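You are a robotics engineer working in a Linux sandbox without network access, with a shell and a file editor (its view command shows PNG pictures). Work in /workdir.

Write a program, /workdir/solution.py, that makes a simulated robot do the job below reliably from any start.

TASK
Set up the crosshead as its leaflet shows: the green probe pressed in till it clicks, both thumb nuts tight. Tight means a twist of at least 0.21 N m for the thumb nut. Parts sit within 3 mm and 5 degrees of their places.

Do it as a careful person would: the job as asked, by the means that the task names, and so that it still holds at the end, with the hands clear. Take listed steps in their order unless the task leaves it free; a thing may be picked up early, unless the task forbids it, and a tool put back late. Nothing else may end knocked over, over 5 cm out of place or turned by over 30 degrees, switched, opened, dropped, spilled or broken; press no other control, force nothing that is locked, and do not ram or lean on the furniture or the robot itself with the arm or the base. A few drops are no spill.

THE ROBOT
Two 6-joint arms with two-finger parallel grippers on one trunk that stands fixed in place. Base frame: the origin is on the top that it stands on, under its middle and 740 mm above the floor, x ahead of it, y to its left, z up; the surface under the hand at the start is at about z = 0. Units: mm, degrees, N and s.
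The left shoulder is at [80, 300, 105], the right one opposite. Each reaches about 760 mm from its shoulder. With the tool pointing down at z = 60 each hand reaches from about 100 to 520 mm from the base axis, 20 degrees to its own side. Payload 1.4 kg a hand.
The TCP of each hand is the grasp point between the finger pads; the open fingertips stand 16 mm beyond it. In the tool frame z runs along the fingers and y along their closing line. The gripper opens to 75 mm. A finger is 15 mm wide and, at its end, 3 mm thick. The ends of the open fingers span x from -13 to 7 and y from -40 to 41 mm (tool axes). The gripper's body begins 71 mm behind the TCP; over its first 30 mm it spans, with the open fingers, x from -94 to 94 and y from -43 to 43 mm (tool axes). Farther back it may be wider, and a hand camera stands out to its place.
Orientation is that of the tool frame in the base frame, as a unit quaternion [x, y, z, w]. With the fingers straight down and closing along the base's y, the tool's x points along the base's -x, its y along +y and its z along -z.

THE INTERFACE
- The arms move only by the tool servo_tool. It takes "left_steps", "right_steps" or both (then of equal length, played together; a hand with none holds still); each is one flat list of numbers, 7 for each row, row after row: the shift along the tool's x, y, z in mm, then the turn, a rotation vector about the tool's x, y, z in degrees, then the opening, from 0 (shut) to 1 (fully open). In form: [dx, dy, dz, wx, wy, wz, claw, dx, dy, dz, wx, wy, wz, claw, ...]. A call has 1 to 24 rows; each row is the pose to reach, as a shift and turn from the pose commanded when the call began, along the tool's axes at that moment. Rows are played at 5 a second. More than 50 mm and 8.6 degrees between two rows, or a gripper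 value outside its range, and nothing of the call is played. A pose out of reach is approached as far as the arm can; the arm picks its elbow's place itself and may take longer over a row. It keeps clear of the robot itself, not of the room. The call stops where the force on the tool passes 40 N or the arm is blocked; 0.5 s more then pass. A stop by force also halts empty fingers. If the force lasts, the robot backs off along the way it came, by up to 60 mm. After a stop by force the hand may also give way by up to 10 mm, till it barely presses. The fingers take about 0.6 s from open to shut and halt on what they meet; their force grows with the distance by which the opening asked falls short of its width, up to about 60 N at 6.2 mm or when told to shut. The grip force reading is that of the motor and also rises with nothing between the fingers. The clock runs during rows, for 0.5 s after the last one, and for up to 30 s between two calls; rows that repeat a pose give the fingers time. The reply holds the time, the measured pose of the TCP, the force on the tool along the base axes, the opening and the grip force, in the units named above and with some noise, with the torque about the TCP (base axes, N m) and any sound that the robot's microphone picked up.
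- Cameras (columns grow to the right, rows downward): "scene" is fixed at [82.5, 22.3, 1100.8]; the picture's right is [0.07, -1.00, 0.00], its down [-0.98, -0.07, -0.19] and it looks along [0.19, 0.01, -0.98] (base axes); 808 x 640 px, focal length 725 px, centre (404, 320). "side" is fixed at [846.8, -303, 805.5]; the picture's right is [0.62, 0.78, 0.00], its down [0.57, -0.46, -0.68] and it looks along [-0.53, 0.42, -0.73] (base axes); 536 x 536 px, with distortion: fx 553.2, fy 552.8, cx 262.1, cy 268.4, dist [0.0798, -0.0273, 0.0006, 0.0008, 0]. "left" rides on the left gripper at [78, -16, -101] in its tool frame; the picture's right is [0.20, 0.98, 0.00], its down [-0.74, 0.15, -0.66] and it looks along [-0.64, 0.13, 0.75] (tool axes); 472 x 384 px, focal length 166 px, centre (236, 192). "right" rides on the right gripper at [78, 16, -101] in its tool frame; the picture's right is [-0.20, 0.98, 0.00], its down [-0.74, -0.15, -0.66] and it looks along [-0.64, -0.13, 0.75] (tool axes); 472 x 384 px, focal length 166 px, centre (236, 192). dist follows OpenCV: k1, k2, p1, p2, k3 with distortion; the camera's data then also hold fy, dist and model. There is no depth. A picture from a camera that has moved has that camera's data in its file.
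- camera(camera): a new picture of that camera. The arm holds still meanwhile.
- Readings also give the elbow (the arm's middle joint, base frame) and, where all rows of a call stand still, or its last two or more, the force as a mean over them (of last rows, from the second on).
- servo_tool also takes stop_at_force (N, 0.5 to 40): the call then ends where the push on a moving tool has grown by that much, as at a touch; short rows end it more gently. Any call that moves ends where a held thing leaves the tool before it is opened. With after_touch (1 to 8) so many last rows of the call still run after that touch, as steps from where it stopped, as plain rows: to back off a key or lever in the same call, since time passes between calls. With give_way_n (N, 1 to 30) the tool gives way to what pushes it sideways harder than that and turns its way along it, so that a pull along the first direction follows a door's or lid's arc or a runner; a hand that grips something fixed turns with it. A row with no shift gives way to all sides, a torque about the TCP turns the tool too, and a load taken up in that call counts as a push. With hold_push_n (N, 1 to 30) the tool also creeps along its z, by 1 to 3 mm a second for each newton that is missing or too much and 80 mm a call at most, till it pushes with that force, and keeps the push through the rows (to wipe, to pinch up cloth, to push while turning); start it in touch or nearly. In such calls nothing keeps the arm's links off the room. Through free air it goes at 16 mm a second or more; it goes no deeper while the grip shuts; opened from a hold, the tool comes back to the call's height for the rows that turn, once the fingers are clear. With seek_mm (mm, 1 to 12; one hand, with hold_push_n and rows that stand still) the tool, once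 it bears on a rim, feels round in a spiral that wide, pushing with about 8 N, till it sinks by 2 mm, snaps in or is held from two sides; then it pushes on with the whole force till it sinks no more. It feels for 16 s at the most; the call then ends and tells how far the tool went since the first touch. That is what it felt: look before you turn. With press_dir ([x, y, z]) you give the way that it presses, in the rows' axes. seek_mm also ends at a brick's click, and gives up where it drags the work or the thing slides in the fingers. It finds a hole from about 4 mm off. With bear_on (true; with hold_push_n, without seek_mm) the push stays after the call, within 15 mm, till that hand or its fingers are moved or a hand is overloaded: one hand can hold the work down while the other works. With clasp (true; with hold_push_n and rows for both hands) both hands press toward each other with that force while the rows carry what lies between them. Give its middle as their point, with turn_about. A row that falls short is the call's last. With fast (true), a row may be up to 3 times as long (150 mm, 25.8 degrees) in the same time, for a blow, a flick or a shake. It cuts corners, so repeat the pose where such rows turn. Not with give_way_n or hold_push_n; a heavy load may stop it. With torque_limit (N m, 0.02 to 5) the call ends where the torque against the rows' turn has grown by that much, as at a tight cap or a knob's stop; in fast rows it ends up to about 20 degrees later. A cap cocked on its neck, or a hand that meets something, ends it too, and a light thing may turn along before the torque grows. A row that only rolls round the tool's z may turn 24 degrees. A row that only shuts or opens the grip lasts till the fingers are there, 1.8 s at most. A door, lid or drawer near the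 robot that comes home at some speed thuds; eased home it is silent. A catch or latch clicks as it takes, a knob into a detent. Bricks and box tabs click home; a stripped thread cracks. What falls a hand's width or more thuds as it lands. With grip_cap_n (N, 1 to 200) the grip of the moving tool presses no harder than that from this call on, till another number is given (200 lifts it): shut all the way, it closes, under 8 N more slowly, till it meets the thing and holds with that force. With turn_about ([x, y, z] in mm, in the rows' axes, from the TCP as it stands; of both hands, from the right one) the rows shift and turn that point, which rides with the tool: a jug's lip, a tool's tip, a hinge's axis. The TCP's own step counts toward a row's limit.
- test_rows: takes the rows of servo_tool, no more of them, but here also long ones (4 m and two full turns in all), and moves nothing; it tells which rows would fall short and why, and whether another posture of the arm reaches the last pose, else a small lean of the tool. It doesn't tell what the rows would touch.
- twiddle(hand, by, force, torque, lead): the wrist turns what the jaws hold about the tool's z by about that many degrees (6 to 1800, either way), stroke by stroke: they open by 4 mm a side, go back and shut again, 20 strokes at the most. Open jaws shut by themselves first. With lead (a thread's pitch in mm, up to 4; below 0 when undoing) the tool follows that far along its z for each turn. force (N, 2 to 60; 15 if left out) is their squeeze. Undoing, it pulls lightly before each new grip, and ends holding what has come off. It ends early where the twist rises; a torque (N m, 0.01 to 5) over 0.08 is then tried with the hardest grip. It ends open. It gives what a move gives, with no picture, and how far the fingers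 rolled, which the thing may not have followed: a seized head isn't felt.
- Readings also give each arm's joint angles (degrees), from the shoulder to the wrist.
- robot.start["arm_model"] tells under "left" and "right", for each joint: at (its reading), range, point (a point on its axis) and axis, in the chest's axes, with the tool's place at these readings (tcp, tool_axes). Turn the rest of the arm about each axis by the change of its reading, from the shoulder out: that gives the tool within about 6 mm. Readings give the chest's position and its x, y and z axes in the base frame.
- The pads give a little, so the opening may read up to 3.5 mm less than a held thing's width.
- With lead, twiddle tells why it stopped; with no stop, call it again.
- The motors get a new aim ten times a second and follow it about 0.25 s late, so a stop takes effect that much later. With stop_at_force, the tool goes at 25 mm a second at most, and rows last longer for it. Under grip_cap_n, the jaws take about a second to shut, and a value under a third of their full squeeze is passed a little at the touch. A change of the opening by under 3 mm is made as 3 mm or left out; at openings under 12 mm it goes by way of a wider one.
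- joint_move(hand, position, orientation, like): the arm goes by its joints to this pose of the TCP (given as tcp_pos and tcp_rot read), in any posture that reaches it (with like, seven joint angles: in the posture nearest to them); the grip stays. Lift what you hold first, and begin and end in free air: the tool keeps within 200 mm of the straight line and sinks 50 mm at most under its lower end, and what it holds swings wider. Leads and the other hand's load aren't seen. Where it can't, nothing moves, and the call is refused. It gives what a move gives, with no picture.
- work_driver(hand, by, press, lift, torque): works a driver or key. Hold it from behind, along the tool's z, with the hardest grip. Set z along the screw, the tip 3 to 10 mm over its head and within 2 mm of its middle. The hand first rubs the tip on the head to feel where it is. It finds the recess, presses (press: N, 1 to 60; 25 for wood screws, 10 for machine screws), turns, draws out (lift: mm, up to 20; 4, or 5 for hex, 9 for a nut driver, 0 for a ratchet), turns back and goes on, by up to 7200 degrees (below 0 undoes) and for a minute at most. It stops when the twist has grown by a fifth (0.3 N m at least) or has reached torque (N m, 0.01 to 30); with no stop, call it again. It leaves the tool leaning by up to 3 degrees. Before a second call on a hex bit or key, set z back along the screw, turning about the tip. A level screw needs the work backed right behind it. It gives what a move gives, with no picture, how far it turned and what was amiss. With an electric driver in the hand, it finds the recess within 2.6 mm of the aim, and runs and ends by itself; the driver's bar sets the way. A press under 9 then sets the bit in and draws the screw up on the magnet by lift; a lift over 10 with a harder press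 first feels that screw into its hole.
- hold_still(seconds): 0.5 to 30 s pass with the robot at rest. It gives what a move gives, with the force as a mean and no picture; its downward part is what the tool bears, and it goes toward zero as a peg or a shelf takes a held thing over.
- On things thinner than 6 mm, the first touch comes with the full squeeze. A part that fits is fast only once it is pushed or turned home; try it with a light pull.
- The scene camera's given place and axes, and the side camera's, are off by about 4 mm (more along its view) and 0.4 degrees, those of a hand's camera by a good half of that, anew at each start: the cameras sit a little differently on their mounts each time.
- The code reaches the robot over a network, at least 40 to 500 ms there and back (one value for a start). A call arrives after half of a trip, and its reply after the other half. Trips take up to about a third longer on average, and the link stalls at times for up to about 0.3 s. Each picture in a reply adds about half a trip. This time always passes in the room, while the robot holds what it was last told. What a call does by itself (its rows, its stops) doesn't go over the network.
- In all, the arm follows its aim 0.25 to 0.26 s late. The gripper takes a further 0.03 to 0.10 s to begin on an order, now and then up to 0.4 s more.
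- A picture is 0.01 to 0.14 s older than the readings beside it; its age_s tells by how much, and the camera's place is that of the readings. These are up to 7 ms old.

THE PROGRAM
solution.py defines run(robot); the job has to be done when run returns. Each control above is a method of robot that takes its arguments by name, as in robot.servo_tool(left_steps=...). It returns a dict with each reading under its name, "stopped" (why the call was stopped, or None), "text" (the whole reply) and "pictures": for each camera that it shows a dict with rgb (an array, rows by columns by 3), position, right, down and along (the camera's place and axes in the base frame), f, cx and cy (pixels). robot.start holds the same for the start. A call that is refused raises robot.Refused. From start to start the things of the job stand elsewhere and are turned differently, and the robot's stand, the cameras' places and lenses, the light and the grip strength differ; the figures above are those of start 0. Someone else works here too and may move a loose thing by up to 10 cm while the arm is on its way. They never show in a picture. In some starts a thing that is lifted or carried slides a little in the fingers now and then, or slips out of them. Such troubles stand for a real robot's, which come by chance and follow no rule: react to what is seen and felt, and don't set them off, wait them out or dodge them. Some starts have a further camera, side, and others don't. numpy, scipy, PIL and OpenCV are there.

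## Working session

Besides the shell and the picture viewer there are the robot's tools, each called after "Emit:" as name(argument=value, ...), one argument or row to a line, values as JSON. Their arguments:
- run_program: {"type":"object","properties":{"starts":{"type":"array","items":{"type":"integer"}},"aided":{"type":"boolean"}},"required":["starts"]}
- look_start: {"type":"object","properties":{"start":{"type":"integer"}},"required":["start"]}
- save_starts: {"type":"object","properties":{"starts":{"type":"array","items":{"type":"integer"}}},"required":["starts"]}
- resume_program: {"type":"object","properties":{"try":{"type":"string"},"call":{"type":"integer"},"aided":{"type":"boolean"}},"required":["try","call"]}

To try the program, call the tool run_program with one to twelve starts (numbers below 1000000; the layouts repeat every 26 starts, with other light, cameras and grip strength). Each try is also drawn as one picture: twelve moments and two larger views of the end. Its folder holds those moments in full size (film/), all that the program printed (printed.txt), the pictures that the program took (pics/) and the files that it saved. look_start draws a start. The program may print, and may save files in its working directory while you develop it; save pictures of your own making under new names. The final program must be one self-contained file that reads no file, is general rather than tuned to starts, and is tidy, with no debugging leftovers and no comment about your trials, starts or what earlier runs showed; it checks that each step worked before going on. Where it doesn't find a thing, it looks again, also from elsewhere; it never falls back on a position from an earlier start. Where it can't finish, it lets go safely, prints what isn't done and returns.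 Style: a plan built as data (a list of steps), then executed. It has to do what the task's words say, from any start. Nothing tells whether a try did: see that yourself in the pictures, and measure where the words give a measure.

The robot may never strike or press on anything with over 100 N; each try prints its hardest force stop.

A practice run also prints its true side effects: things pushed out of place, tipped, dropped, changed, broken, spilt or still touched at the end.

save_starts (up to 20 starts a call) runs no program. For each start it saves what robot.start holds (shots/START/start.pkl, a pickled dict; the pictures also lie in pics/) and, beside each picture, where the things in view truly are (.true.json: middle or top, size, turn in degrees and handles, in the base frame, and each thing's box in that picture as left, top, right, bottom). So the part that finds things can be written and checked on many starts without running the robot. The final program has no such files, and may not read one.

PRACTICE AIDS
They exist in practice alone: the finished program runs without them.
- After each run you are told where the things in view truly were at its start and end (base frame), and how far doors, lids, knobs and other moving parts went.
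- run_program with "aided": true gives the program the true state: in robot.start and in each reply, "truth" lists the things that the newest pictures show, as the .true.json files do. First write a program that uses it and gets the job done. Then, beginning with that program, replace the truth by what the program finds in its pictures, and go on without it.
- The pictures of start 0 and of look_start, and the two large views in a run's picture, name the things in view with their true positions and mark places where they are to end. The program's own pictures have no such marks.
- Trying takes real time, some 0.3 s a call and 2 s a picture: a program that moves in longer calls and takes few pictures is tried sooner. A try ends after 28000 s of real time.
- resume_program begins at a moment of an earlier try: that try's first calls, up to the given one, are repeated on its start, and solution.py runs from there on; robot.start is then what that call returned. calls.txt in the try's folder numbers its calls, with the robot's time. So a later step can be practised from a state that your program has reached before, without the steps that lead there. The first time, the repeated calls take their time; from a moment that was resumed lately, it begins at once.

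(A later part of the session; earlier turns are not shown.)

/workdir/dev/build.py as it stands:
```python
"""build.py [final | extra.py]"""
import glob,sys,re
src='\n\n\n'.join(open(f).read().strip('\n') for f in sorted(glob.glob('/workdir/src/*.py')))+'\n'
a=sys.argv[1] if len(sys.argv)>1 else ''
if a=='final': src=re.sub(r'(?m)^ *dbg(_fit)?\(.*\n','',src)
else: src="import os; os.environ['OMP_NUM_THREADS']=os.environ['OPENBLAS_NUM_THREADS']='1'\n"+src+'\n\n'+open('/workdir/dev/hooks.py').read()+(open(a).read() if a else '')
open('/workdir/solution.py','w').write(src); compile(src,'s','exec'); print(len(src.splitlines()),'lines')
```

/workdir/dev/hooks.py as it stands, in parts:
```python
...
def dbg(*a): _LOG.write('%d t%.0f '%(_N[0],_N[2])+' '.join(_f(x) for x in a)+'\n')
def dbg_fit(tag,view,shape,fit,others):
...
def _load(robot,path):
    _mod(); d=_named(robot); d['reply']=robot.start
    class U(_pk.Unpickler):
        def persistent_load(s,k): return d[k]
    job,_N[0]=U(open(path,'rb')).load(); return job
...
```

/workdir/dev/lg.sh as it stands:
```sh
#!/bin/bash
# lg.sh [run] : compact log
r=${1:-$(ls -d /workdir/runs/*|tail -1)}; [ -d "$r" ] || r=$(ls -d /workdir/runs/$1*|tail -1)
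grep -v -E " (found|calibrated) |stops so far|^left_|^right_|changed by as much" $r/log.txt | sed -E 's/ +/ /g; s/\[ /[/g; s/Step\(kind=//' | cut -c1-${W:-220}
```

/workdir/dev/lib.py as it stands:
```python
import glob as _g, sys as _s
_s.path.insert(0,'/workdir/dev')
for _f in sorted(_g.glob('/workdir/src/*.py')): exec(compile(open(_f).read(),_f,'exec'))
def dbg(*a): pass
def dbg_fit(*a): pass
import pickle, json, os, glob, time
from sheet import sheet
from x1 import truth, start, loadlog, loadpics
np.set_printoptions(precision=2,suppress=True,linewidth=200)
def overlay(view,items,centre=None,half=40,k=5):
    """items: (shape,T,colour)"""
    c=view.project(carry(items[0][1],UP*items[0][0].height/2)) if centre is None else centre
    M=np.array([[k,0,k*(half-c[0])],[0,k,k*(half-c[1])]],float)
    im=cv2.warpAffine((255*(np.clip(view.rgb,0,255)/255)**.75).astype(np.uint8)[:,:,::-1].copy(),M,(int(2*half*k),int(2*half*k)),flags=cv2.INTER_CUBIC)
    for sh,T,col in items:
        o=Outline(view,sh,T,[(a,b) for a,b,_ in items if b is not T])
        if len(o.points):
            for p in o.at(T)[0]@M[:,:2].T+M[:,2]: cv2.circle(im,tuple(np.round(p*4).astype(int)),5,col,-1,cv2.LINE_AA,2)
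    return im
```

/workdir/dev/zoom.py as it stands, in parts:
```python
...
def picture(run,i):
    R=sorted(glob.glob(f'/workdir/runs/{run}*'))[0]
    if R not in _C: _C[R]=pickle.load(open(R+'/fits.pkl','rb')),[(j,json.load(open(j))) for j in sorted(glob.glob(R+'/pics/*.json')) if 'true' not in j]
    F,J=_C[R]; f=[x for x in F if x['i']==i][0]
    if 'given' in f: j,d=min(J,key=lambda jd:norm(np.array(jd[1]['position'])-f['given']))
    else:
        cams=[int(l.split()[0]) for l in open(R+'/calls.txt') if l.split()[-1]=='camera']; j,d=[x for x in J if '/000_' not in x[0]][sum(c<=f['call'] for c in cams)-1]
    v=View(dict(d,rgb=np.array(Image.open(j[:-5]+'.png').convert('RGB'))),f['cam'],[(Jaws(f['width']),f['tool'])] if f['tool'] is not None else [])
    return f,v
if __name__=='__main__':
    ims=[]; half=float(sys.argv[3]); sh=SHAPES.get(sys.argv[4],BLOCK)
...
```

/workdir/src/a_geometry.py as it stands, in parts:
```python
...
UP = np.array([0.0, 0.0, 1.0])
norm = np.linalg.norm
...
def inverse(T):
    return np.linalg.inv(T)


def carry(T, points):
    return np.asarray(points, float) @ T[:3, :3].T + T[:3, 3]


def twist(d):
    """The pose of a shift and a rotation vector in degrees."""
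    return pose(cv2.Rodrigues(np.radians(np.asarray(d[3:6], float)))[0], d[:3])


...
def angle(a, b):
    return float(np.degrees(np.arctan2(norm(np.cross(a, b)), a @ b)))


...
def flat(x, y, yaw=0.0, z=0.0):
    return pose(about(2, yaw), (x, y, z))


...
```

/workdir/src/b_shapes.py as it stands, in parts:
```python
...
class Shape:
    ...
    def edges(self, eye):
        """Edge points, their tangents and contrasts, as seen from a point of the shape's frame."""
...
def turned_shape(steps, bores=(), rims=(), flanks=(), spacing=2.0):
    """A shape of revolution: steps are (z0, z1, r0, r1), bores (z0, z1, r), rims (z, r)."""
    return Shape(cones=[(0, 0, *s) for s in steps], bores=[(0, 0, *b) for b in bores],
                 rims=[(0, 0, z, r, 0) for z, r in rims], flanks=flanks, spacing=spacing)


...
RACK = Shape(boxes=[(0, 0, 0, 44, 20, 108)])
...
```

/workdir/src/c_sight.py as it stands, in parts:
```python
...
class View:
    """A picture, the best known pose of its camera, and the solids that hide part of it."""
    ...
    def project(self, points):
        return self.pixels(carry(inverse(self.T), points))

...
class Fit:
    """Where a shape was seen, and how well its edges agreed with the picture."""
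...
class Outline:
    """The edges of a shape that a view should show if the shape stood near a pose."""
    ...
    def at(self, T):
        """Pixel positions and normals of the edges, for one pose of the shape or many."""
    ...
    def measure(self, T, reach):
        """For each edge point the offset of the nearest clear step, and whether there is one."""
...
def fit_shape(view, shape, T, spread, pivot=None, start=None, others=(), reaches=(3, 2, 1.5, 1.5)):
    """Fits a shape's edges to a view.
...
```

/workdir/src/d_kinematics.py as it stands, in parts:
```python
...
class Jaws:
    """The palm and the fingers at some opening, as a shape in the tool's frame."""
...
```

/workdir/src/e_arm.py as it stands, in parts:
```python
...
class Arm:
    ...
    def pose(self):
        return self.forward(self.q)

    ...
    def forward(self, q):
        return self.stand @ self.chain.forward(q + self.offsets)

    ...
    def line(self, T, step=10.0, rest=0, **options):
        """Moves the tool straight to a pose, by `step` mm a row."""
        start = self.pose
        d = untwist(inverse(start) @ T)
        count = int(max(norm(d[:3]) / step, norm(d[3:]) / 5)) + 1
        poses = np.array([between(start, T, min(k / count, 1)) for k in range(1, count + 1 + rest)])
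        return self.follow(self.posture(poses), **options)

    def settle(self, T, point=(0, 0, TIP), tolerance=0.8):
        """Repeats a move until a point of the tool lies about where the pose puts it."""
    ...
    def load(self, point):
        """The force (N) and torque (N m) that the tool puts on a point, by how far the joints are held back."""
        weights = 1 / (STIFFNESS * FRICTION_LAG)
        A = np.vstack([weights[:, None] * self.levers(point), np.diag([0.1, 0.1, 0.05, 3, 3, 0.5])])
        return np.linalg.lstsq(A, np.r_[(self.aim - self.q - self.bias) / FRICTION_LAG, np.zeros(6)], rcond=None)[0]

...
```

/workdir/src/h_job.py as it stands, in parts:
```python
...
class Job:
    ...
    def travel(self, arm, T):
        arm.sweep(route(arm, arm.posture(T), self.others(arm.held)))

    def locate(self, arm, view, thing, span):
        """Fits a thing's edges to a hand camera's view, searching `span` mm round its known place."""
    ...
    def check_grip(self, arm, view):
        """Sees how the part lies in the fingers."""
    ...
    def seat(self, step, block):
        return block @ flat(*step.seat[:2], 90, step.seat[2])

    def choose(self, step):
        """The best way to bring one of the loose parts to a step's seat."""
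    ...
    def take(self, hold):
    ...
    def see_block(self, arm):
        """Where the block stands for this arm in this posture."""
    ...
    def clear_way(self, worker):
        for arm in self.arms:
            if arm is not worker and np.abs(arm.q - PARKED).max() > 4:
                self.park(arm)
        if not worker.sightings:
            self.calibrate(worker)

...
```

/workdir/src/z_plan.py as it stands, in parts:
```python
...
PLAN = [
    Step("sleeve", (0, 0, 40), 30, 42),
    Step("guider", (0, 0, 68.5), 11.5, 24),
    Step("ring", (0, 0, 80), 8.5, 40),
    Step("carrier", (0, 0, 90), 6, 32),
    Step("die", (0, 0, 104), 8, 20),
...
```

```bash
cd /workdir; dev/lg.sh | grep -v -E "locate|sighted|anchor|swept|grip [a-z]|at grasp|STATE [0-9]" | cut -c1-170 | tail -170
```

```text
5 t14 block [0.88 0.65 0.84 0.64] [1.00 0.97 0.00 1.00]
5 t14 rack 1.02 [472.93 -99.77] 0.00
5 t14 leaflet 1.11 [580.59 113.94] 3.00
5 t14 hold 'sleeve', seat=(0, 0, 40), entry=30, rise=42, finish='', rest=0.0) left 2.74 10.00 0.00 280.00
26 t44 shut 53.20 60.40 [-0.12 -0.46 0.54 0.16 0.07 0.11] [0.63 0.37 0.72]
33 t52 above 0 0 [0.05 -0.19 32.29]
34 t54 peck [0.46 0.9 -3.44] [-1.05 -0.15 -1.23 0.03 -0.33 -0. ]
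35 t56 down [0.19 1.4 0.35] [0.38 -1.63 -2.49 0.44 0.07 -0.01]
36 t57 seat sleeve [0.09 1.72 0.85]
39 t60 hold 'guider', seat=(0, 0, 68.5), entry=11.5, rise=24, finish='', rest=0.0) left 3.22 10.00 0.00 270.00
48 t72 shut 28.60 59.80 [-0.61 0.66 -0.52 -0.08 -0.18 -0.04] [0.31 0. 1.09]
55 t80 above 0 0 [-0.07 -0.02 14.38]
56 t82 peck [1.53 1.62 -3.64] [-1.03 0.06 -1.43 0. -0.3 0.03]
57 t83 down [2.66 0.91 0.46] [0.3 -0.44 -2.97 0.12 -0.04 0.04]
58 t84 seat guider [2.06 1.08 1.05]
62 t86 hold 'ring', seat=(0, 0, 80), entry=8.5, rise=40, finish='', rest=0.0) left 2.52 10.00 40.00 290.00
71 t99 shut 52.80 59.90 [-0.19 -0.01 -0.01 -0.04 -0.07 -0.28] [-0.16 -0.18 0.3 ]
77 t108 above 0 0 [0.75 0.05 11.2 ]
78 t110 peck [0.97 -0.06 -4.54] [-0.23 0.03 -0.18 0.01 -0.05 -0.01]
79 t111 down [1.01 -0.02 0.06] [0.31 -0.65 -2.37 0.13 0.03 -0.01]
80 t112 seat ring [0.9 0.01 0.16]
83 t115 hold 'carrier', seat=(0, 0, 90), entry=6, rise=32, finish='', rest=0.0) left 3.41 15.00 0.00 300.00
93 t127 shut 52.80 60.30 [0.51 -0.17 0.11 0.09 0.02 -0.05] [-1.03 0.1 -0.09]
99 t135 above 0 0 [-0.67 -0.26 7.64]
100 t136 peck [1.09 -0.19 -3.3 ] [-0.44 0.15 -1.41 -0.09 -0.16 0.01]
101 t137 down [0.91 -0.81 0.09] [0.26 -0.67 -2.81 0.06 -0.05 0.05]
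102 t138 seat carrier [0.75 -0.71 0.29]
106 t141 hold 'die', seat=(0, 0, 104), entry=8, rise=20, finish='', rest=0.0) left 3.19 10.00 10.00 290.00
115 t152 shut 30.80 60.10 [0.77 0.14 0.95 0.21 0.13 0.06] [0.49 0.33 1.46]
121 t160 above 0 0 [-0.19 0.31 10.08]
122 t161 peck [-0.2 -0.35 -4.85] [-0.23 -0.2 -0.31 0. -0.06 0.01]
123 t162 down [0.24 -0.99 0.94] [-1.16 0.92 -3.54 -0.34 -0.43 0.03]
124 t163 seat die [0.13 -1. 1.04]
127 t166 hold 'heater', seat=(40, 40, 32.5), entry=37.5, rise=49, finish='', rest=0.0) left 3.99 5.00 300.00 20.00
136 t175 shut 14.70 60.10 [-0.11 -0.18 -0.14 0.16 0.09 -0.06] [0.12 -0.34 1.1 ]
143 t184 above 0 0 [-0.26 0.31 38.92]
144 t185 peck [1.17 -0.08 -3.99] [-0.15 -0.07 -0.45 0.03 -0.03 0.01]
145 t188 down [1.92 -0.25 -0.51] [1.47 -0.36 -1.57 0.11 0.47 -0.02]
146 t189 seat heater [1.66 -0.05 -0.1 ]
149 t192 hold 'heater', seat=(40, -40, 32.5), entry=37.5, rise=49, finish='', rest=0.0) left 7.79 10.00 350.00 340.00
158 t202 shut 14.50 60.40 [0.97 0.67 1.78 -0.13 0.1 0.15] [2.11 -1.85 0.48]
164 t208 above 0 0 [-0.16 0.29 40.55]
165 t209 peck [0.6 -0.97 -5.44] [-0.33 0.83 -0.04 -0.18 -0.14 0.02]
166 t211 down [1.23 -1.21 1.75] [-0.22 0.3 -2.83 -0.14 -0.18 0. ]
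167 t213 borne 5 [1.21 -0.83 1.75] [0.73 -0.52 -4.5 0.17 0.26 0.01] [3. -1.7 7. ]
168 t214 borne 10 [0.8 -1.37 0.84] [0.05 0.62 -9.74 -0.16 0.01 0. ] [0.7 -1.2 10.8]
169 t215 seat heater [1.28 -1.25 1.85]
172 t218 hold 'heater', seat=(-40, 40, 32.5), entry=37.5, rise=49, finish='', rest=0.0) left 4.65 30.00 340.00 350.00
181 t228 shut 14.70 59.60 [-0.15 -0.56 0.07 0.02 0.12 0.1 ] [0.52 0.1 0.87]
188 t236 above 0 0 [-0.06 -0.1 40.15]
189 t237 peck [1.18 -1. -1.11] [0.43 0.16 -3.01 -0.15 -0.21 -0.04]
191 t239 above 0 0 [0.31 0.08 39.44]
192 t240 peck [0.68 -0.58 -1.62] [0.28 0.12 -3.74 -0.17 -0.35 -0.05]
194 t242 above 1.50 0 [2.15 -0.27 40.73]
195 t244 peck [3.07 -1.76 -1.44] [1.11 1.03 -3.78 -0.34 -0.14 -0.15]
199 t246 above -1.50 0 [-2.2 0.4 38.75]
200 t248 peck [-1.65 -0.22 -1.31] [0.84 -0.14 -3.32 -0.07 -0.19 -0.05]
203 t250 above 0 1.50 [0.24 1.29 39.77]
204 t252 peck [0.69 0.41 -1.41] [1.15 -0.11 -3.57 -0.07 -0.09 0. ]
207 t254 above 0 -1.50 [0.05 -1.48 40.24]
208 t255 peck [-0.02 -1.43 -1.54] [1.14 0.93 -4.73 -0.41 -0.28 -0.16]
210 t257 above 3 0 [3.52 0.02 41.14]
211 t258 peck [4.24 0.31 -4.76] [0.26 0.68 -1.15 -0.22 -0.05 -0.12]
212 t261 down [4.44 1.07 -0.08] [1.36 0.68 -4.24 -0.35 -0.14 -0.19]
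213 t262 seat heater [4.07 0.7 0. ]
216 t265 hold 'heater', seat=(-40, -40, 32.5), entry=37.5, rise=49, finish='', rest=0.0) right 4.93 30.00 0.00 10.00
240 t303 shut 14.70 60.40 [0.43 -0.11 0.75 -0.07 -0.23 -0.13] [0.46 -0.02 0.52]
247 t312 above 0 0 [-0.64 0.25 40.48]
248 t314 peck [-0.11 -0.31 0.64] [0.31 0.96 -2.24 -0.11 -0.06 -0.04]
251 t316 above 0 0 [-0.95 0.12 40.18]
252 t317 peck [0.15 0.57 0.52] [-0.34 -0.84 -3.86 0.51 -0.5 0.16]
254 t319 above 1.50 0 [1.8 0.56 40.81]
255 t320 peck [1.85 0.78 0.36] [-0.04 -0.95 -3.57 0.5 -0.41 0.18]
258 t323 above -1.50 0 [-1.11 0.58 39.9 ]
259 t324 peck [-1.46 0.89 0.24] [0.01 0.09 -2.06 0.1 -0.19 0.06]
262 t326 above 0 1.50 [-0.15 1.89 40.37]
263 t328 peck [0.27 1.27 0.33] [0.32 -0.82 -3.36 0.48 -0.27 0.22]
267 t331 above 0 -1.50 [-0.09 -1.6 38.6 ]
268 t332 peck [0.42 -1.47 0.83] [-0.02 -0.5 -2.53 0.34 -0.24 0.14]
270 t334 above 3 0 [2.73 -0.78 40.54]
271 t335 peck [3.36 0.56 0.46] [0.46 -0.83 -3.55 0.47 -0.24 0.21]
274 t338 above -3 0 [-3.68 -0.58 39.34]
275 t339 peck [-3.15 0.2 0.57] [0.27 0.51 -1.65 -0.03 -0.04 -0.04]
279 t342 above 1.50 1.50 [1.75 0.72 39.33]
280 t343 peck [2.24 1.18 0.95] [0.76 0.91 -1.91 -0.15 0.09 -0.03]
282 t345 above -1.50 -1.50 [-1.12 -0.86 40.14]
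283 t346 peck [-0.83 -1.33 0.02] [-0.4 -0.59 -2.28 0.36 -0.3 0.1 ]
285 t348 above 1.50 -1.50 [1.64 -0.66 39.69]
286 t349 peck [1.36 -0.75 0.11] [0.35 -0.04 -2.63 0.16 -0.18 -0.01]
291 t353 above -1.50 1.50 [-1.39 2. 38.48]
292 t354 peck [-0.42 1.48 0.64] [-0.06 -1.07 -3.06 0.54 -0.33 0.19]
292 t354 TROUBLE the heater does not go in
292 t354 Traceback (most recent call last):
 File "solution.py", line 1459, in run
 try: globals().get('devrun',_run)(_Robot(robot))
 ~~~~~~~~~~~~~~~~~~~~~~~~~~~~^^^^^^^^^^^^^^^
 File "solution.py", line 1467, in devrun
 for step in PLAN: job.perform(step)
 ~~~~~~~~~~~^^^^^^
 File "solution.py", line 1455, in _perf
 _dump(job,PLAN.index(step)); return _perform(job,step)
 ~~~~~~~~^^^^^^^^^^
 File "solution.py", line 1360, in perform
 return self.attempt(step)
 ~~~~~~~~~~~~^^^^^^
 File "solution.py", line 1375, in attempt
 self.place(step, hold)
 ~~~~~~~~~~^^^^^^^^^^^^
 File "solution.py", line 1272, in place
 raise Trouble(f"the {step.kind} does not go in")
<run_path>.Trouble: the heater does not go in

292 t354 END real 395
```

```bash
cd /workdir; dev/lg.sh | awk '($1>172 && $1<188) || ($1>228 && $1<247)' | grep -v -E "anchor|swept"; cd dev; n=$(grep "grip heater" ../runs/020*/log.txt | tail -1 | sed -E 's/.*#([0-9]+).*/\1/'); python zoom.py 020 $((n-5)),$((n-4)),$((n-3)),$n 55 heater; cp ../tmp/a.png ../tmp/b.png; python zoom.py 020 $((n-1)) 110 block
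```

```text
174 t220 #56 locate heater agree 0.83 n 158 [6.96 -0.15 2.11 -0.36 -0.05 -0.01]
174 t220 sighted heater [553.13 84.29 2.07] [554.62 83.29 0. ] 0.79
177 t223 #57 locate heater agree 0.62 n 154 [-1.06 -0.47 1.75 -0.17 -0.04 0.01]
177 t223 sighted heater [553.58 82.88 1.78] [555.66 82.38 0. ] 0.58
180 t227 at grasp [0.01 1.01 0.31 0.01 0.17 0.01] [-4.8 1.5 -0.9]
181 t228 shut 14.70 59.60 [-0.15 -0.56 0.07 0.02 0.12 0.1 ] [0.52 0.1 0.87]
183 t229 #58 grip heater agree 0.79 n 98 [1.48 0.48 0.43 0.09 0.04 0. ]
185 t233 #59 locate block agree 0.94 n 172 [2.6 0.4 0.65 -0.05 -0.76 -0.04]
185 t233 #60 locate block agree 0.95 n 171 [2.18 0.38 0.21 -0.01 -0.45 -0.02]
185 t233 #61 grip heater agree 0.75 n 106 [0.09 -0.02 -0.07 0.08 -0.02 -0. ]
229 t290 #67 locate block agree 0.95 n 84 [0.62 -2.82 -0.07 -0.36 0.34 -0.3 ]
231 t292 #68 locate block agree 0.87 n 147 [2.09 -0.47 0.95 0.24 -1.08 0.07]
233 t297 #69 locate heater agree 0.88 n 157 [6.69 -9.45 3.65 -0.71 0.24 0.03]
233 t297 sighted heater [433.07 -321.92 2.5 ] [435.34 -322.88 0. ] 0.78
236 t299 #70 locate heater agree 0.92 n 157 [-0.94 1.28 2.18 -0.52 -0.29 0.05]
236 t299 sighted heater [433.81 -321.5 0.78] [434.76 -321.44 0. ] 0.89
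239 t302 at grasp [0.56 -0.2 0.58 -0.1 -0.15 -0.1 ] [0. -0.3 0.5]
240 t303 shut 14.70 60.40 [0.43 -0.11 0.75 -0.07 -0.23 -0.13] [0.46 -0.02 0.52]
242 t305 #71 grip heater agree 0.86 n 96 [0.5 -0.44 0.47 -0.11 0.09 0. ]
244 t309 #72 locate block agree 0.93 n 155 [-0.21 -0.08 0.35 0.08 -0.38 0.02]
244 t309 #73 locate block agree 0.95 n 156 [-0.13 -0.04 0.16 0.08 -0.22 0.02]
244 t309 #74 grip heater agree 0.67 n 114 [0.77 0.06 0.19 -0.36 0.16 0. ]
```

View /workdir/tmp/b.png

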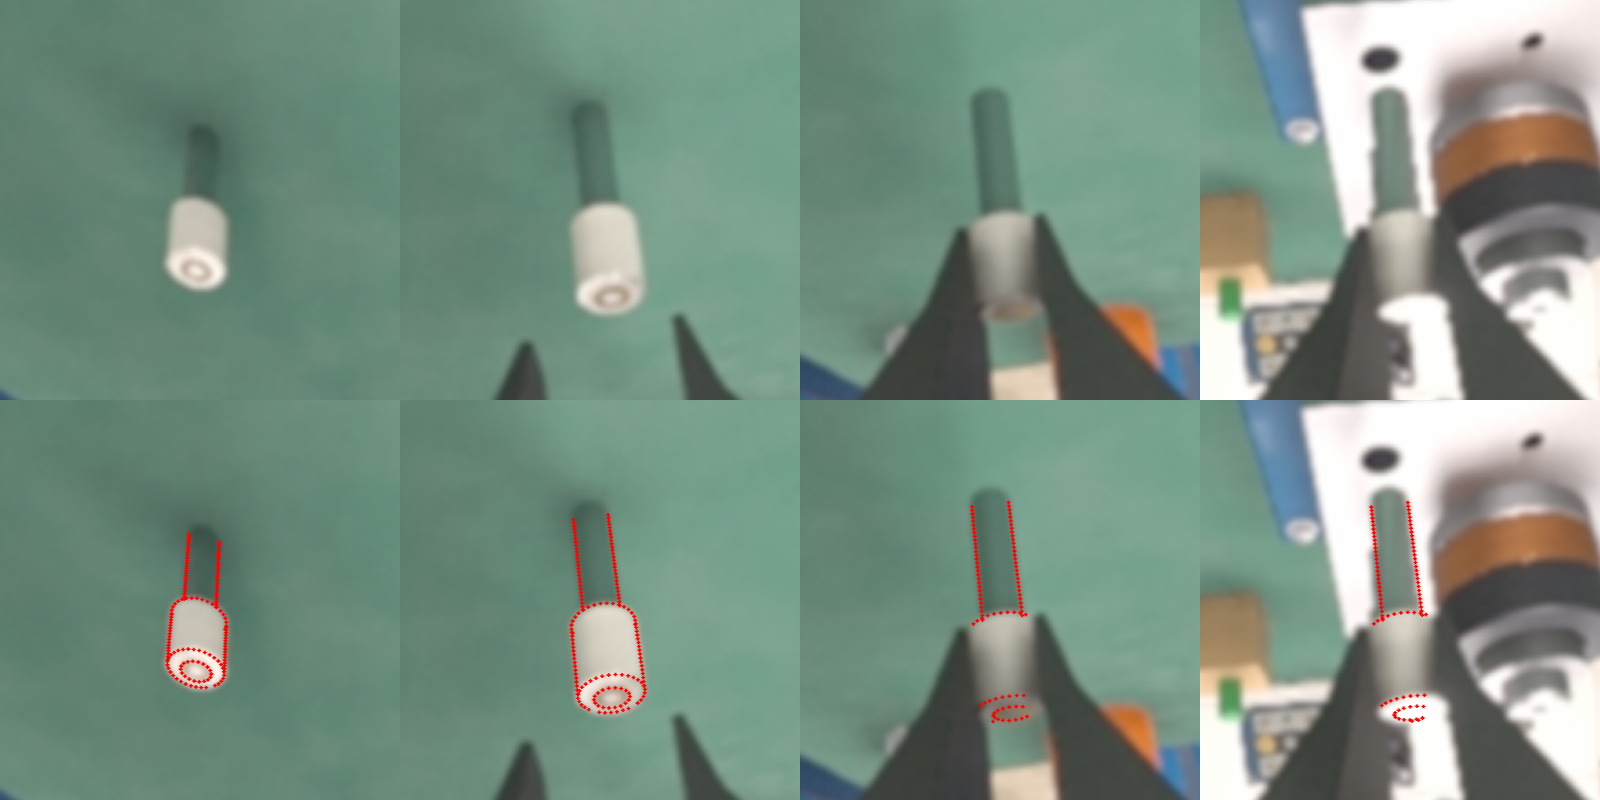

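View /workdir/tmp/a.png

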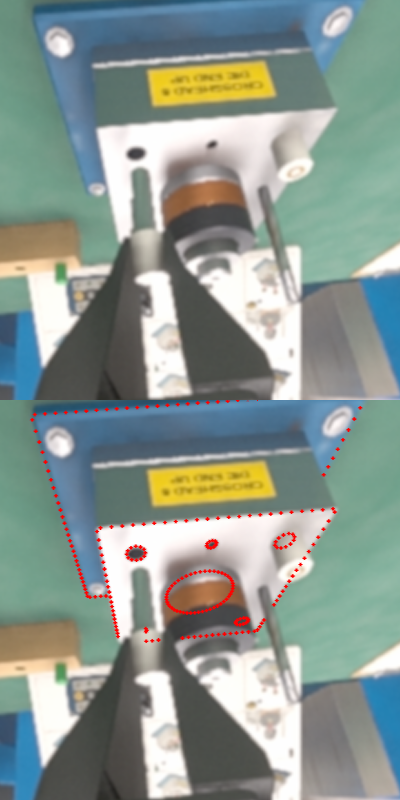

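```bash
cd /workdir; cat > dev/e2.py <<'E'
def devrun(robot):
    job=_load(robot,'/workdir/runs/020_start0/state_8.pkl'); step=PLAN[8]
    dbg('block',job.block.place)
    hold=job.choose(step); job.clear_way(hold.arm); hold=job.choose(step); arm=hold.arm
    def look():
        r=robot.camera(camera=arm.side); p=r['pictures'][arm.side]
        dbg('look',inverse(arm.chain.forward(arm.q))@np.r_[p['position'],1],p['age_s'],[(t['centre'],t['tilt']) for t in r['truth'] if 'heater' in t['name'] and abs(t['centre'][2]-61)>1 and (t['centre'][2]>30 or t['centre'][1]<-200)],arm.foot if arm.held else '')
        return View(p,arm.pose@arm.mount,[(Jaws(arm.width),arm.pose)])
    arm.look=look
    job.take(hold)
    turn=hold.put-90
    def aim(block,x,y,h): return job.seat(step,block)@flat(0,0,turn)@flat(x,y,0,h)@inverse(arm.grip)
    job.travel(arm,aim(job.block.T,0,0,step.rise)); view,block=job.see_block(arm); job.check_grip(arm,view)
    foot=lambda: carry(inverse(job.seat(step,block)@flat(0,0,turn)),arm.foot)-step.entry*UP
    def see():
        v=arm.look(); f=job.locate(arm,v,job.block,3); dbg('block moved',carry(f.T,(-40,-40,70))-carry(block,(-40,-40,70)),foot())
        dbg_fit('held',v,arm.held.shape,Fit(arm.pose@arm.grip,0,0,0,0),[])
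    see()
    for x in (0,3,6):
        arm.line(aim(block,x,0,step.entry+6),free=False); arm.settle(aim(block,x,0,step.entry+2.5),arm.grip[:3,3]); see()
        arm.line(aim(block,x,0,step.entry-5),2,free=False); see()
E
python dev/build.py dev/e2.py
```

```text
1485 lines
```

Emit:
resume_program(
  try="020_start0",
  call=216,
  aided=true,
)

```text
start 0: the program ran to its end; ended at 323 s after 47 calls; force stops 0; side effects: xh heater3 is still touched; picture: runs/021_start0/film.png
truly, at the start (base frame, mm): flow sleeve middle [339.0, 306.0, 20.0], turned -126.0 degrees; brass guider middle [468.0, 252.0, 22.0], turned -176.0 degrees; melt ring middle [242.0, 438.0, 8.0], turned 2.0 degrees; die carrier middle [524.0, 328.0, 11.0], turned 9.0 degrees; nosed die middle [230.0, 236.0, 13.0], turned -85.0 degrees; clamp plate middle [245.0, -90.0, 5.0], turned -106.0 degrees; thrust collar middle [448.0, 147.0, 5.0], turned 154.0 degrees; thrust collar middle [282.0, -207.0, 5.0], turned 37.0 degrees; cartridge heater middle [552.0, 87.0, 29.0], turned -161.0 degrees; cartridge heater middle [210.0, 9.0, 29.0], turned -168.0 degrees; cartridge heater middle [421.0, 26.0, 29.0], turned 98.0 degrees; cartridge heater middle [430.0, -316.0, 29.0], turned 170.0 degrees; thumb nut middle [325.0, -144.0, 7.0], turned 171.0 degrees; thumb nut middle [146.0, 137.0, 7.0], turned -137.0 degrees; heat probe middle [470.0, -5.0, 45.0], turned -90.0 degrees; die polish tin middle [680.0, -405.0, 18.0], turned -42.0 degrees
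truly, at the end (base frame, mm): flow sleeve middle [325.0, 125.0, 60.0], turned 155.0 degrees; brass guider middle [325.0, 125.0, 90.0], turned 96.0 degrees; melt ring middle [324.0, 125.0, 88.0], turned -108.0 degrees; die carrier middle [324.0, 125.0, 101.0], turned -51.0 degrees; nosed die middle [324.0, 125.0, 117.0], turned -165.0 degrees; clamp plate middle [245.0, -90.0, 5.0], turned -106.0 degrees; thrust collar middle [448.0, 147.0, 5.0], turned 154.0 degrees; thrust collar middle [282.0, -207.0, 5.0], turned 37.0 degrees; cartridge heater middle [285.0, 165.0, 61.0], turned -149.0 degrees; cartridge heater middle [365.0, 165.0, 61.0], turned -88.0 degrees; cartridge heater middle [365.0, 85.0, 61.0], turned 88.0 degrees; cartridge heater middle [287.0, 87.0, 99.0], turned -180.0 degrees; thumb nut middle [325.0, -144.0, 7.0], turned 171.0 degrees; thumb nut middle [146.0, 137.0, 7.0], turned -137.0 degrees; heat probe middle [470.0, -5.0, 45.0], turned -90.0 degrees; crosshead leaflet middle [679.0, 125.0, 133.0], turned -90.0 degrees
```

```bash
cd /workdir; dev/lg.sh | grep -v -E "anchor|swept"
```

```text
216 t0 block [324.27 121.53 -0. ]
221 t280 #1 locate block agree 0.76 n 151 [-1.66 -0.9 -7.9 1.66 2.28 -2.03]
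223 t284 #2 locate block agree 0.79 n 139 [-10.37 -0.32 -0.04 -1.84 1.77 0.61]
225 t286 #3 locate block agree 0.79 n 146 [2.09 0.08 0.7 -0.56 -0.09 -0.06]
227 t288 #4 locate block agree 0.90 n 142 [1.95 -0.18 0.24 0.21 0.06 -0.61]
229 t290 #5 locate block agree 0.92 n 85 [-0.94 -0.53 0.27 -0.22 0.2 -0.06]
231 t293 #6 locate block agree 0.91 n 140 [2.68 -0.59 0.99 0.18 -1.03 0.18]
233 t297 look [79.1 15.18 -100.74 1. ] 0.10 [([430.0, -316.0, 29.0], 0)] 
233 t297 #7 locate heater agree 0.89 n 157 [1.7 -8.63 5.08 -0.77 0.15 0.03]
233 t297 sighted heater [428.26 -321.07 4. ] [431.74 -322.95 0. ] 0.84
236 t300 look [79.28 15.24 -100.46 1. ] 0.09 [([430.0, -316.0, 29.0], 0)] 
236 t300 #8 locate heater agree 0.88 n 158 [-0.74 0.9 1.98 -0.44 -0.24 0.03]
236 t300 sighted heater [430.45 -321.96 0.85] [431.51 -321.91 0. ] 0.85
239 t303 at grasp [-0.59 -0.21 0.7 0.03 -0.24 0.09] [0.3 -0.2 1.6]
240 t304 shut 14.70 60.30 [-0.16 0.21 1.05 0.07 -0.28 0.1 ] [1.15 0.1 1.42]
242 t306 look [79.08 15.04 -100.49 1. ] 0.10 [([429.0, -316.0, 58.0], 1)] [430.3 -321.04 29.21]
242 t306 #9 grip heater agree 0.88 n 103 [0.55 -0.32 0.42 -0.05 0.04 0. ]
244 t310 look [79.47 15.26 -100.42 1. ] 0.10 [([283.0, 86.0, 112.0], 1)] [284.65 83.14 84.18]
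244 t310 #10 locate block agree 0.92 n 156 [0.43 0.36 1.08 0.23 -0.42 0.04]
244 t310 #11 locate block agree 0.93 n 157 [0.12 0.19 0.6 0.1 -0.22 0.06]
244 t310 #12 grip heater agree 0.65 n 98 [0.46 -0.19 0.35 -0.08 0.13 0. ]
245 t310 look [79.53 15.16 -100.34 1. ] 0.07 [([283.0, 86.0, 112.0], 1)] [284.84 82.99 84.45]
245 t310 #13 locate block agree 0.94 n 157 [0.08 0.08 0.57 0.09 -0.19 0.05]
245 t310 block moved [-0.02 -0.09 -0.01] [0.8 1.55 14.06]
245 t310 #14 held agree 0.00 n 0 0
250 t314 look [79.28 15.29 -100.59 1. ] 0.10 [([281.0, 85.0, 102.0], 1)] [284.44 80.46 73.24]
250 t314 #15 locate block agree 0.93 n 143 [1.4 -0.98 0.02 0.02 -0.19 -0.18]
250 t314 block moved [1.16 -0.91 -0.52] [-0.09 -0.88 2.86]
250 t314 #16 held agree 0.00 n 0 0
252 t315 look [79.56 15.01 -100.69 1. ] 0.09 [([282.0, 86.0, 99.0], 1)] [284.83 82.38 70.55]
252 t315 #17 locate block agree 0.93 n 144 [0.98 -0.42 -0.18 0.1 -0.22 -0.03]
252 t315 block moved [0.8 -0.55 -0.79] [0.63 0.94 0.16]
252 t315 #18 held agree 0.00 n 0 0
255 t317 look [79.43 15.08 -100.66 1. ] 0.08 [([283.0, 86.0, 102.0], 1)] [286.64 81.7 73. ]
255 t317 #19 locate block agree 0.94 n 147 [1.33 -0.74 -0.09 -0.02 -0.24 -0.11]
255 t317 block moved [1.07 -0.67 -0.63] [2.29 -0.05 2.6 ]
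255 t317 #20 held agree 0.00 n 0 0
257 t318 look [79.21 15.63 -100.77 1. ] 0.07 [([285.0, 86.0, 98.0], 1)] [288.18 80.73 69.12]
257 t318 #21 locate block agree 0.93 n 145 [1.76 -1.39 -0.22 0.02 -0.18 -0.14]
257 t318 block moved [1.56 -1.33 -0.73] [3.62 -1.28 -1.27]
257 t318 #22 held agree 0.00 n 0 0
261 t321 look [79.43 15.3 -100.34 1. ] 0.10 [([287.0, 87.0, 102.0], 1)] [290.87 81.92 73.41]
261 t321 #23 locate block agree 0.93 n 151 [1.98 -1.47 0.16 0.05 -0.12 -0.22]
261 t321 block moved [1.79 -1.39 -0.34] [6.49 -0.6 3. ]
261 t321 #24 held agree 0.00 n 0 0
263 t323 look [79.46 15.36 -100.39 1. ] 0.09 [([287.0, 87.0, 99.0], 1)] [290.82 82.07 70.51]
263 t323 #25 locate block agree 0.93 n 149 [1.67 -1.16 -0.2 -0. -0.11 -0.15]
263 t323 block moved [1.54 -1.08 -0.66] [6.46 -0.44 0.1 ]
263 t323 #26 held agree 0.00 n 0 0
263 t323 END real 299
```

```bash
cd /workdir/dev; cat > fit2.py <<'E'
from zoom import *
import sys
def collect(runs,kind):
    out=[]
    for run in runs:
        R=sorted(glob.glob(f'/workdir/runs/{run}*'))[0]
        for f in pickle.load(open(R+'/fits.pkl','rb')):
            if f['tag'] in('locate '+kind,'grip '+kind) and f['agree']>0.55 and (f['tag'][0]=='g' or f['T'][2,3]<28):
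                out.append((*picture(run,f['i']),run))
    return out
def fit(data,make,x0,sig,pivot_z,hide=lambda f:[],rounds=4):
    x=np.array(x0,float); poses=[f['T'] for f,v,r in data]; piv=pose(p=(0,0,pivot_z))
    spread=np.array([5,5,5,.5,.7,.01])
    for it in range(rounds):
        sh=make(x); H=np.diag(1/np.array(sig)**2.); g=(x-x0)/np.array(sig)**2.; tot=[]
        for k,(f,v,r) in enumerate(data):
            ft=fit_shape(v,sh,f['T'],spread,f['T']@piv,poses[k],hide(f),reaches=(2,1.5)); poses[k]=T=ft.T
            eye=carry(inverse(T),v.T[:3,3]); o=Outline(v,sh,T,hide(f)); P0=sh.edges(eye)[0]
            idx=[np.argmin(norm(P0-p,axis=1)) for p in o.points]
            target,normal,w=o.measure(T,1.5); e=((o.at(T)[0]-target)*normal).sum(1); w=w/(1+(e/.4)**2)**2
            Jp=np.array([((o.at(T@piv@twist(d)@inverse(piv))[0]-target)*normal).sum(1)-e for d in .01*np.eye(6)]).T/.01
            Jx=[]
            for d in 1e-3*np.eye(len(x)):
                P=make(x+d).edges(eye)[0]
                Jx.append((((v.project(carry(T,P[idx]))-target)*normal).sum(1)-e)/1e-3 if len(P)==len(P0) else 0*e)
            Jx=np.array(Jx).T; A=np.linalg.inv(Jp.T@(w[:,None]*Jp)+np.diag(spread**-2.)); B=Jx.T@(w[:,None]*Jp)
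            H+=Jx.T@(w[:,None]*Jx)-B@A@B.T; g+=Jx.T@(w*e)-B@A@(Jp.T@(w*e)+ft.shift/spread**2); tot.append(ft.agreement)
        x=x-np.linalg.solve(H,g); print(x,np.sqrt(np.diag(np.linalg.inv(H))),np.mean(tot))
    return make(x),poses
if __name__=='__main__':
  if sys.argv[1]=='heater':
    data=collect(['017','019','020','021'],'heater'); print(len(data))
    make=lambda x: turned_shape([(0,1,x[0],x[1]),(1,38,x[1],x[1]),(38,58,8,8)],[],[(0,x[0]),(x[2],x[3]),(x[4],x[5]),(58,x[6])],[(1.5,37,x[1],x[1]),(38.5,57,x[7],x[7])],1.5)
    sh,poses=fit(data,make,[3.6,4.7,38,7.9,57.6,7.8,4.3,8],[1,1,1,.3,1,.3,1,.05],48,rounds=6)
  else:
    data=collect(['017'],'probe'); print(len(data))
    make=lambda x: turned_shape([(0,2,x[0],x[1]),(2,22,x[1],x[1]),(22,46,6.8,6.8)],[],[(0,x[0]),(x[2],x[3]),(x[4],x[5])],[(2.5,21,x[1],x[1]),(23,45,x[6],x[6])],1.5)
    sh,poses=fit(data,make,[1.2,2.3,22,6.8,45.8,6.8,7],[1,1,.3,.3,.3,.3,.1],34,lambda f:[(RACK,flat(*f['T'][:2,3]))] if f['tag'][0]=='l' else [],rounds=6)
  for (f,v,r),T in zip(data,poses): print(r,f['i'],f['tag'][:4],'elev %.0f'%(90-angle(v.T[:3,3]-T[:3,3],T[:3,2])),carry(inverse(f['T']),T[:3,3]),T[:3,3] if f['tag'][0]=='l' else '')
  pick=list(range(len(data)))[-4:]
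  cv2.imwrite('/workdir/tmp/a.png',np.hstack([overlay(data[k][1],[(sh,poses[k],(0,0,255))],None,40,5) for k in pick]))
E
python fit2.py heater
```

```text
40
[ 4.3   4.81 37.55  7.96 57.39  8.    4.42  8.01] [0.24 0.04 0.19 0.09 0.13 0.07 0.06 0.04] 0.785798288966441
[ 4.55  4.85 37.39  7.97 57.21  8.09  4.46  8.  ] [0.15 0.04 0.17 0.09 0.12 0.06 0.06 0.04] 0.8006154946593066
[ 4.65  4.87 37.31  7.97 57.06  8.13  4.48  8.  ] [0.12 0.04 0.16 0.09 0.11 0.06 0.06 0.04] 0.8056695300364749
[ 4.71  4.87 37.27  7.98 56.96  8.14  4.49  8.  ] [0.11 0.04 0.16 0.09 0.11 0.06 0.06 0.04] 0.805934085738401
[ 4.74  4.88 37.25  7.99 56.89  8.15  4.49  8.  ] [0.1  0.04 0.16 0.09 0.11 0.06 0.06 0.04] 0.8095778055397155
[ 4.76  4.88 37.23  7.99 56.85  8.15  4.5   8.  ] [0.1  0.04 0.16 0.09 0.11 0.06 0.06 0.04] 0.8113092104166929
017 44 loca elev 74 [-0.21 -0.28 -1.01] [208.06   5.7    1.08]
017 45 loca elev 63 [-0.08  0.09  0.01] [208.97   5.16   0.59]
017 46 grip elev 58 [-0.19 -0.07  0.31] 
017 49 grip elev 58 [0.03 0.03 0.04] 
017 52 loca elev 62 [ 0.2  -0.21 -0.52] [420.62  22.75   0.12]
017 53 loca elev 59 [-0.3  -0.15  0.26] [421.55  23.04   0.99]
017 54 grip elev 54 [ 0.15 -0.05  0.09] 
017 57 grip elev 54 [-1.23 -0.03  1.2 ] 
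017 60 loca elev 51 [ 0.28 -0.09 -0.2 ] [553.08  85.61   2.37]
017 61 loca elev 46 [-0.28  0.17  0.13] [553.3   83.63   2.48]
017 62 grip elev 39 [-0.95  0.04  0.4 ] 
017 65 grip elev 39 [-1.15 -0.04  0.37] 
017 74 loca elev 51 [ 0.07 -0.09 -0.14] [ 432.18 -321.54    3.46]
017 75 loca elev 48 [ 0.06 -0.15 -0.27] [ 433.09 -321.44    2.52]
017 76 grip elev 40 [-1.56 -0.06  0.78] 
017 79 grip elev 40 [-1.81  0.09  1.51] 
019 1 loca elev 74 [-0.11 -0.17 -0.69] [207.6    5.54   1.27]
019 2 loca elev 64 [ 0.09  0.03 -0.06] [208.67   5.19   1.46]
019 3 grip elev 58 [-0.14 -0.06  0.3 ] 
019 6 grip elev 58 [-0.29 -0.04  0.34] 
020 42 loca elev 74 [-0.1  -0.15 -0.59] [208.38   5.93   2.12]
020 43 loca elev 63 [-0.01 -0.1  -0.24] [207.84   4.96   1.19]
020 44 grip elev 59 [-0.4  -0.    0.52] 
020 47 grip elev 58 [-0.55 -0.18  0.47] 
020 49 loca elev 62 [ 0.18 -0.15 -0.34] [419.42  22.7    2.08]
020 50 loca elev 60 [-0.17 -0.09  0.1 ] [421.1  23.2   1.2]
020 51 grip elev 54 [ 0.23 -0.03 -0.12] 
020 54 grip elev 54 [-0.65 -0.16  0.75] 
020 56 loca elev 51 [ 0.59 -0.37 -0.6 ] [553.73  83.9    1.51]
020 57 loca elev 46 [-0.63  0.27  0.24] [552.92  83.09   1.99]
020 58 grip elev 38 [-0.04  0.15  0.14] 
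020 61 grip elev 38 [-0.21  0.09 -0.08] 
020 69 loca elev 51 [ 0.21 -0.21 -0.37] [ 433.8  -322.29    3.28]
020 70 loca elev 48 [ 0.04 -0.2  -0.  ] [ 434.44 -321.81    2.18]
020 71 grip elev 40 [-0.69  0.03  0.3 ] 
020 74 grip elev 40 [-1.51 -0.08  0.81] 
021 7 loca elev 52 [ 0.64 -0.49 -0.62] [ 429.24 -321.75    4.46]
021 8 loca elev 48 [ 0.13 -0.14 -0.15] [ 431.12 -322.19    1.84]
021 9 grip elev 40 [-0.43  0.03  0.08] 
021 12 grip elev 40 [-1.52  0.09  1.06] 
```

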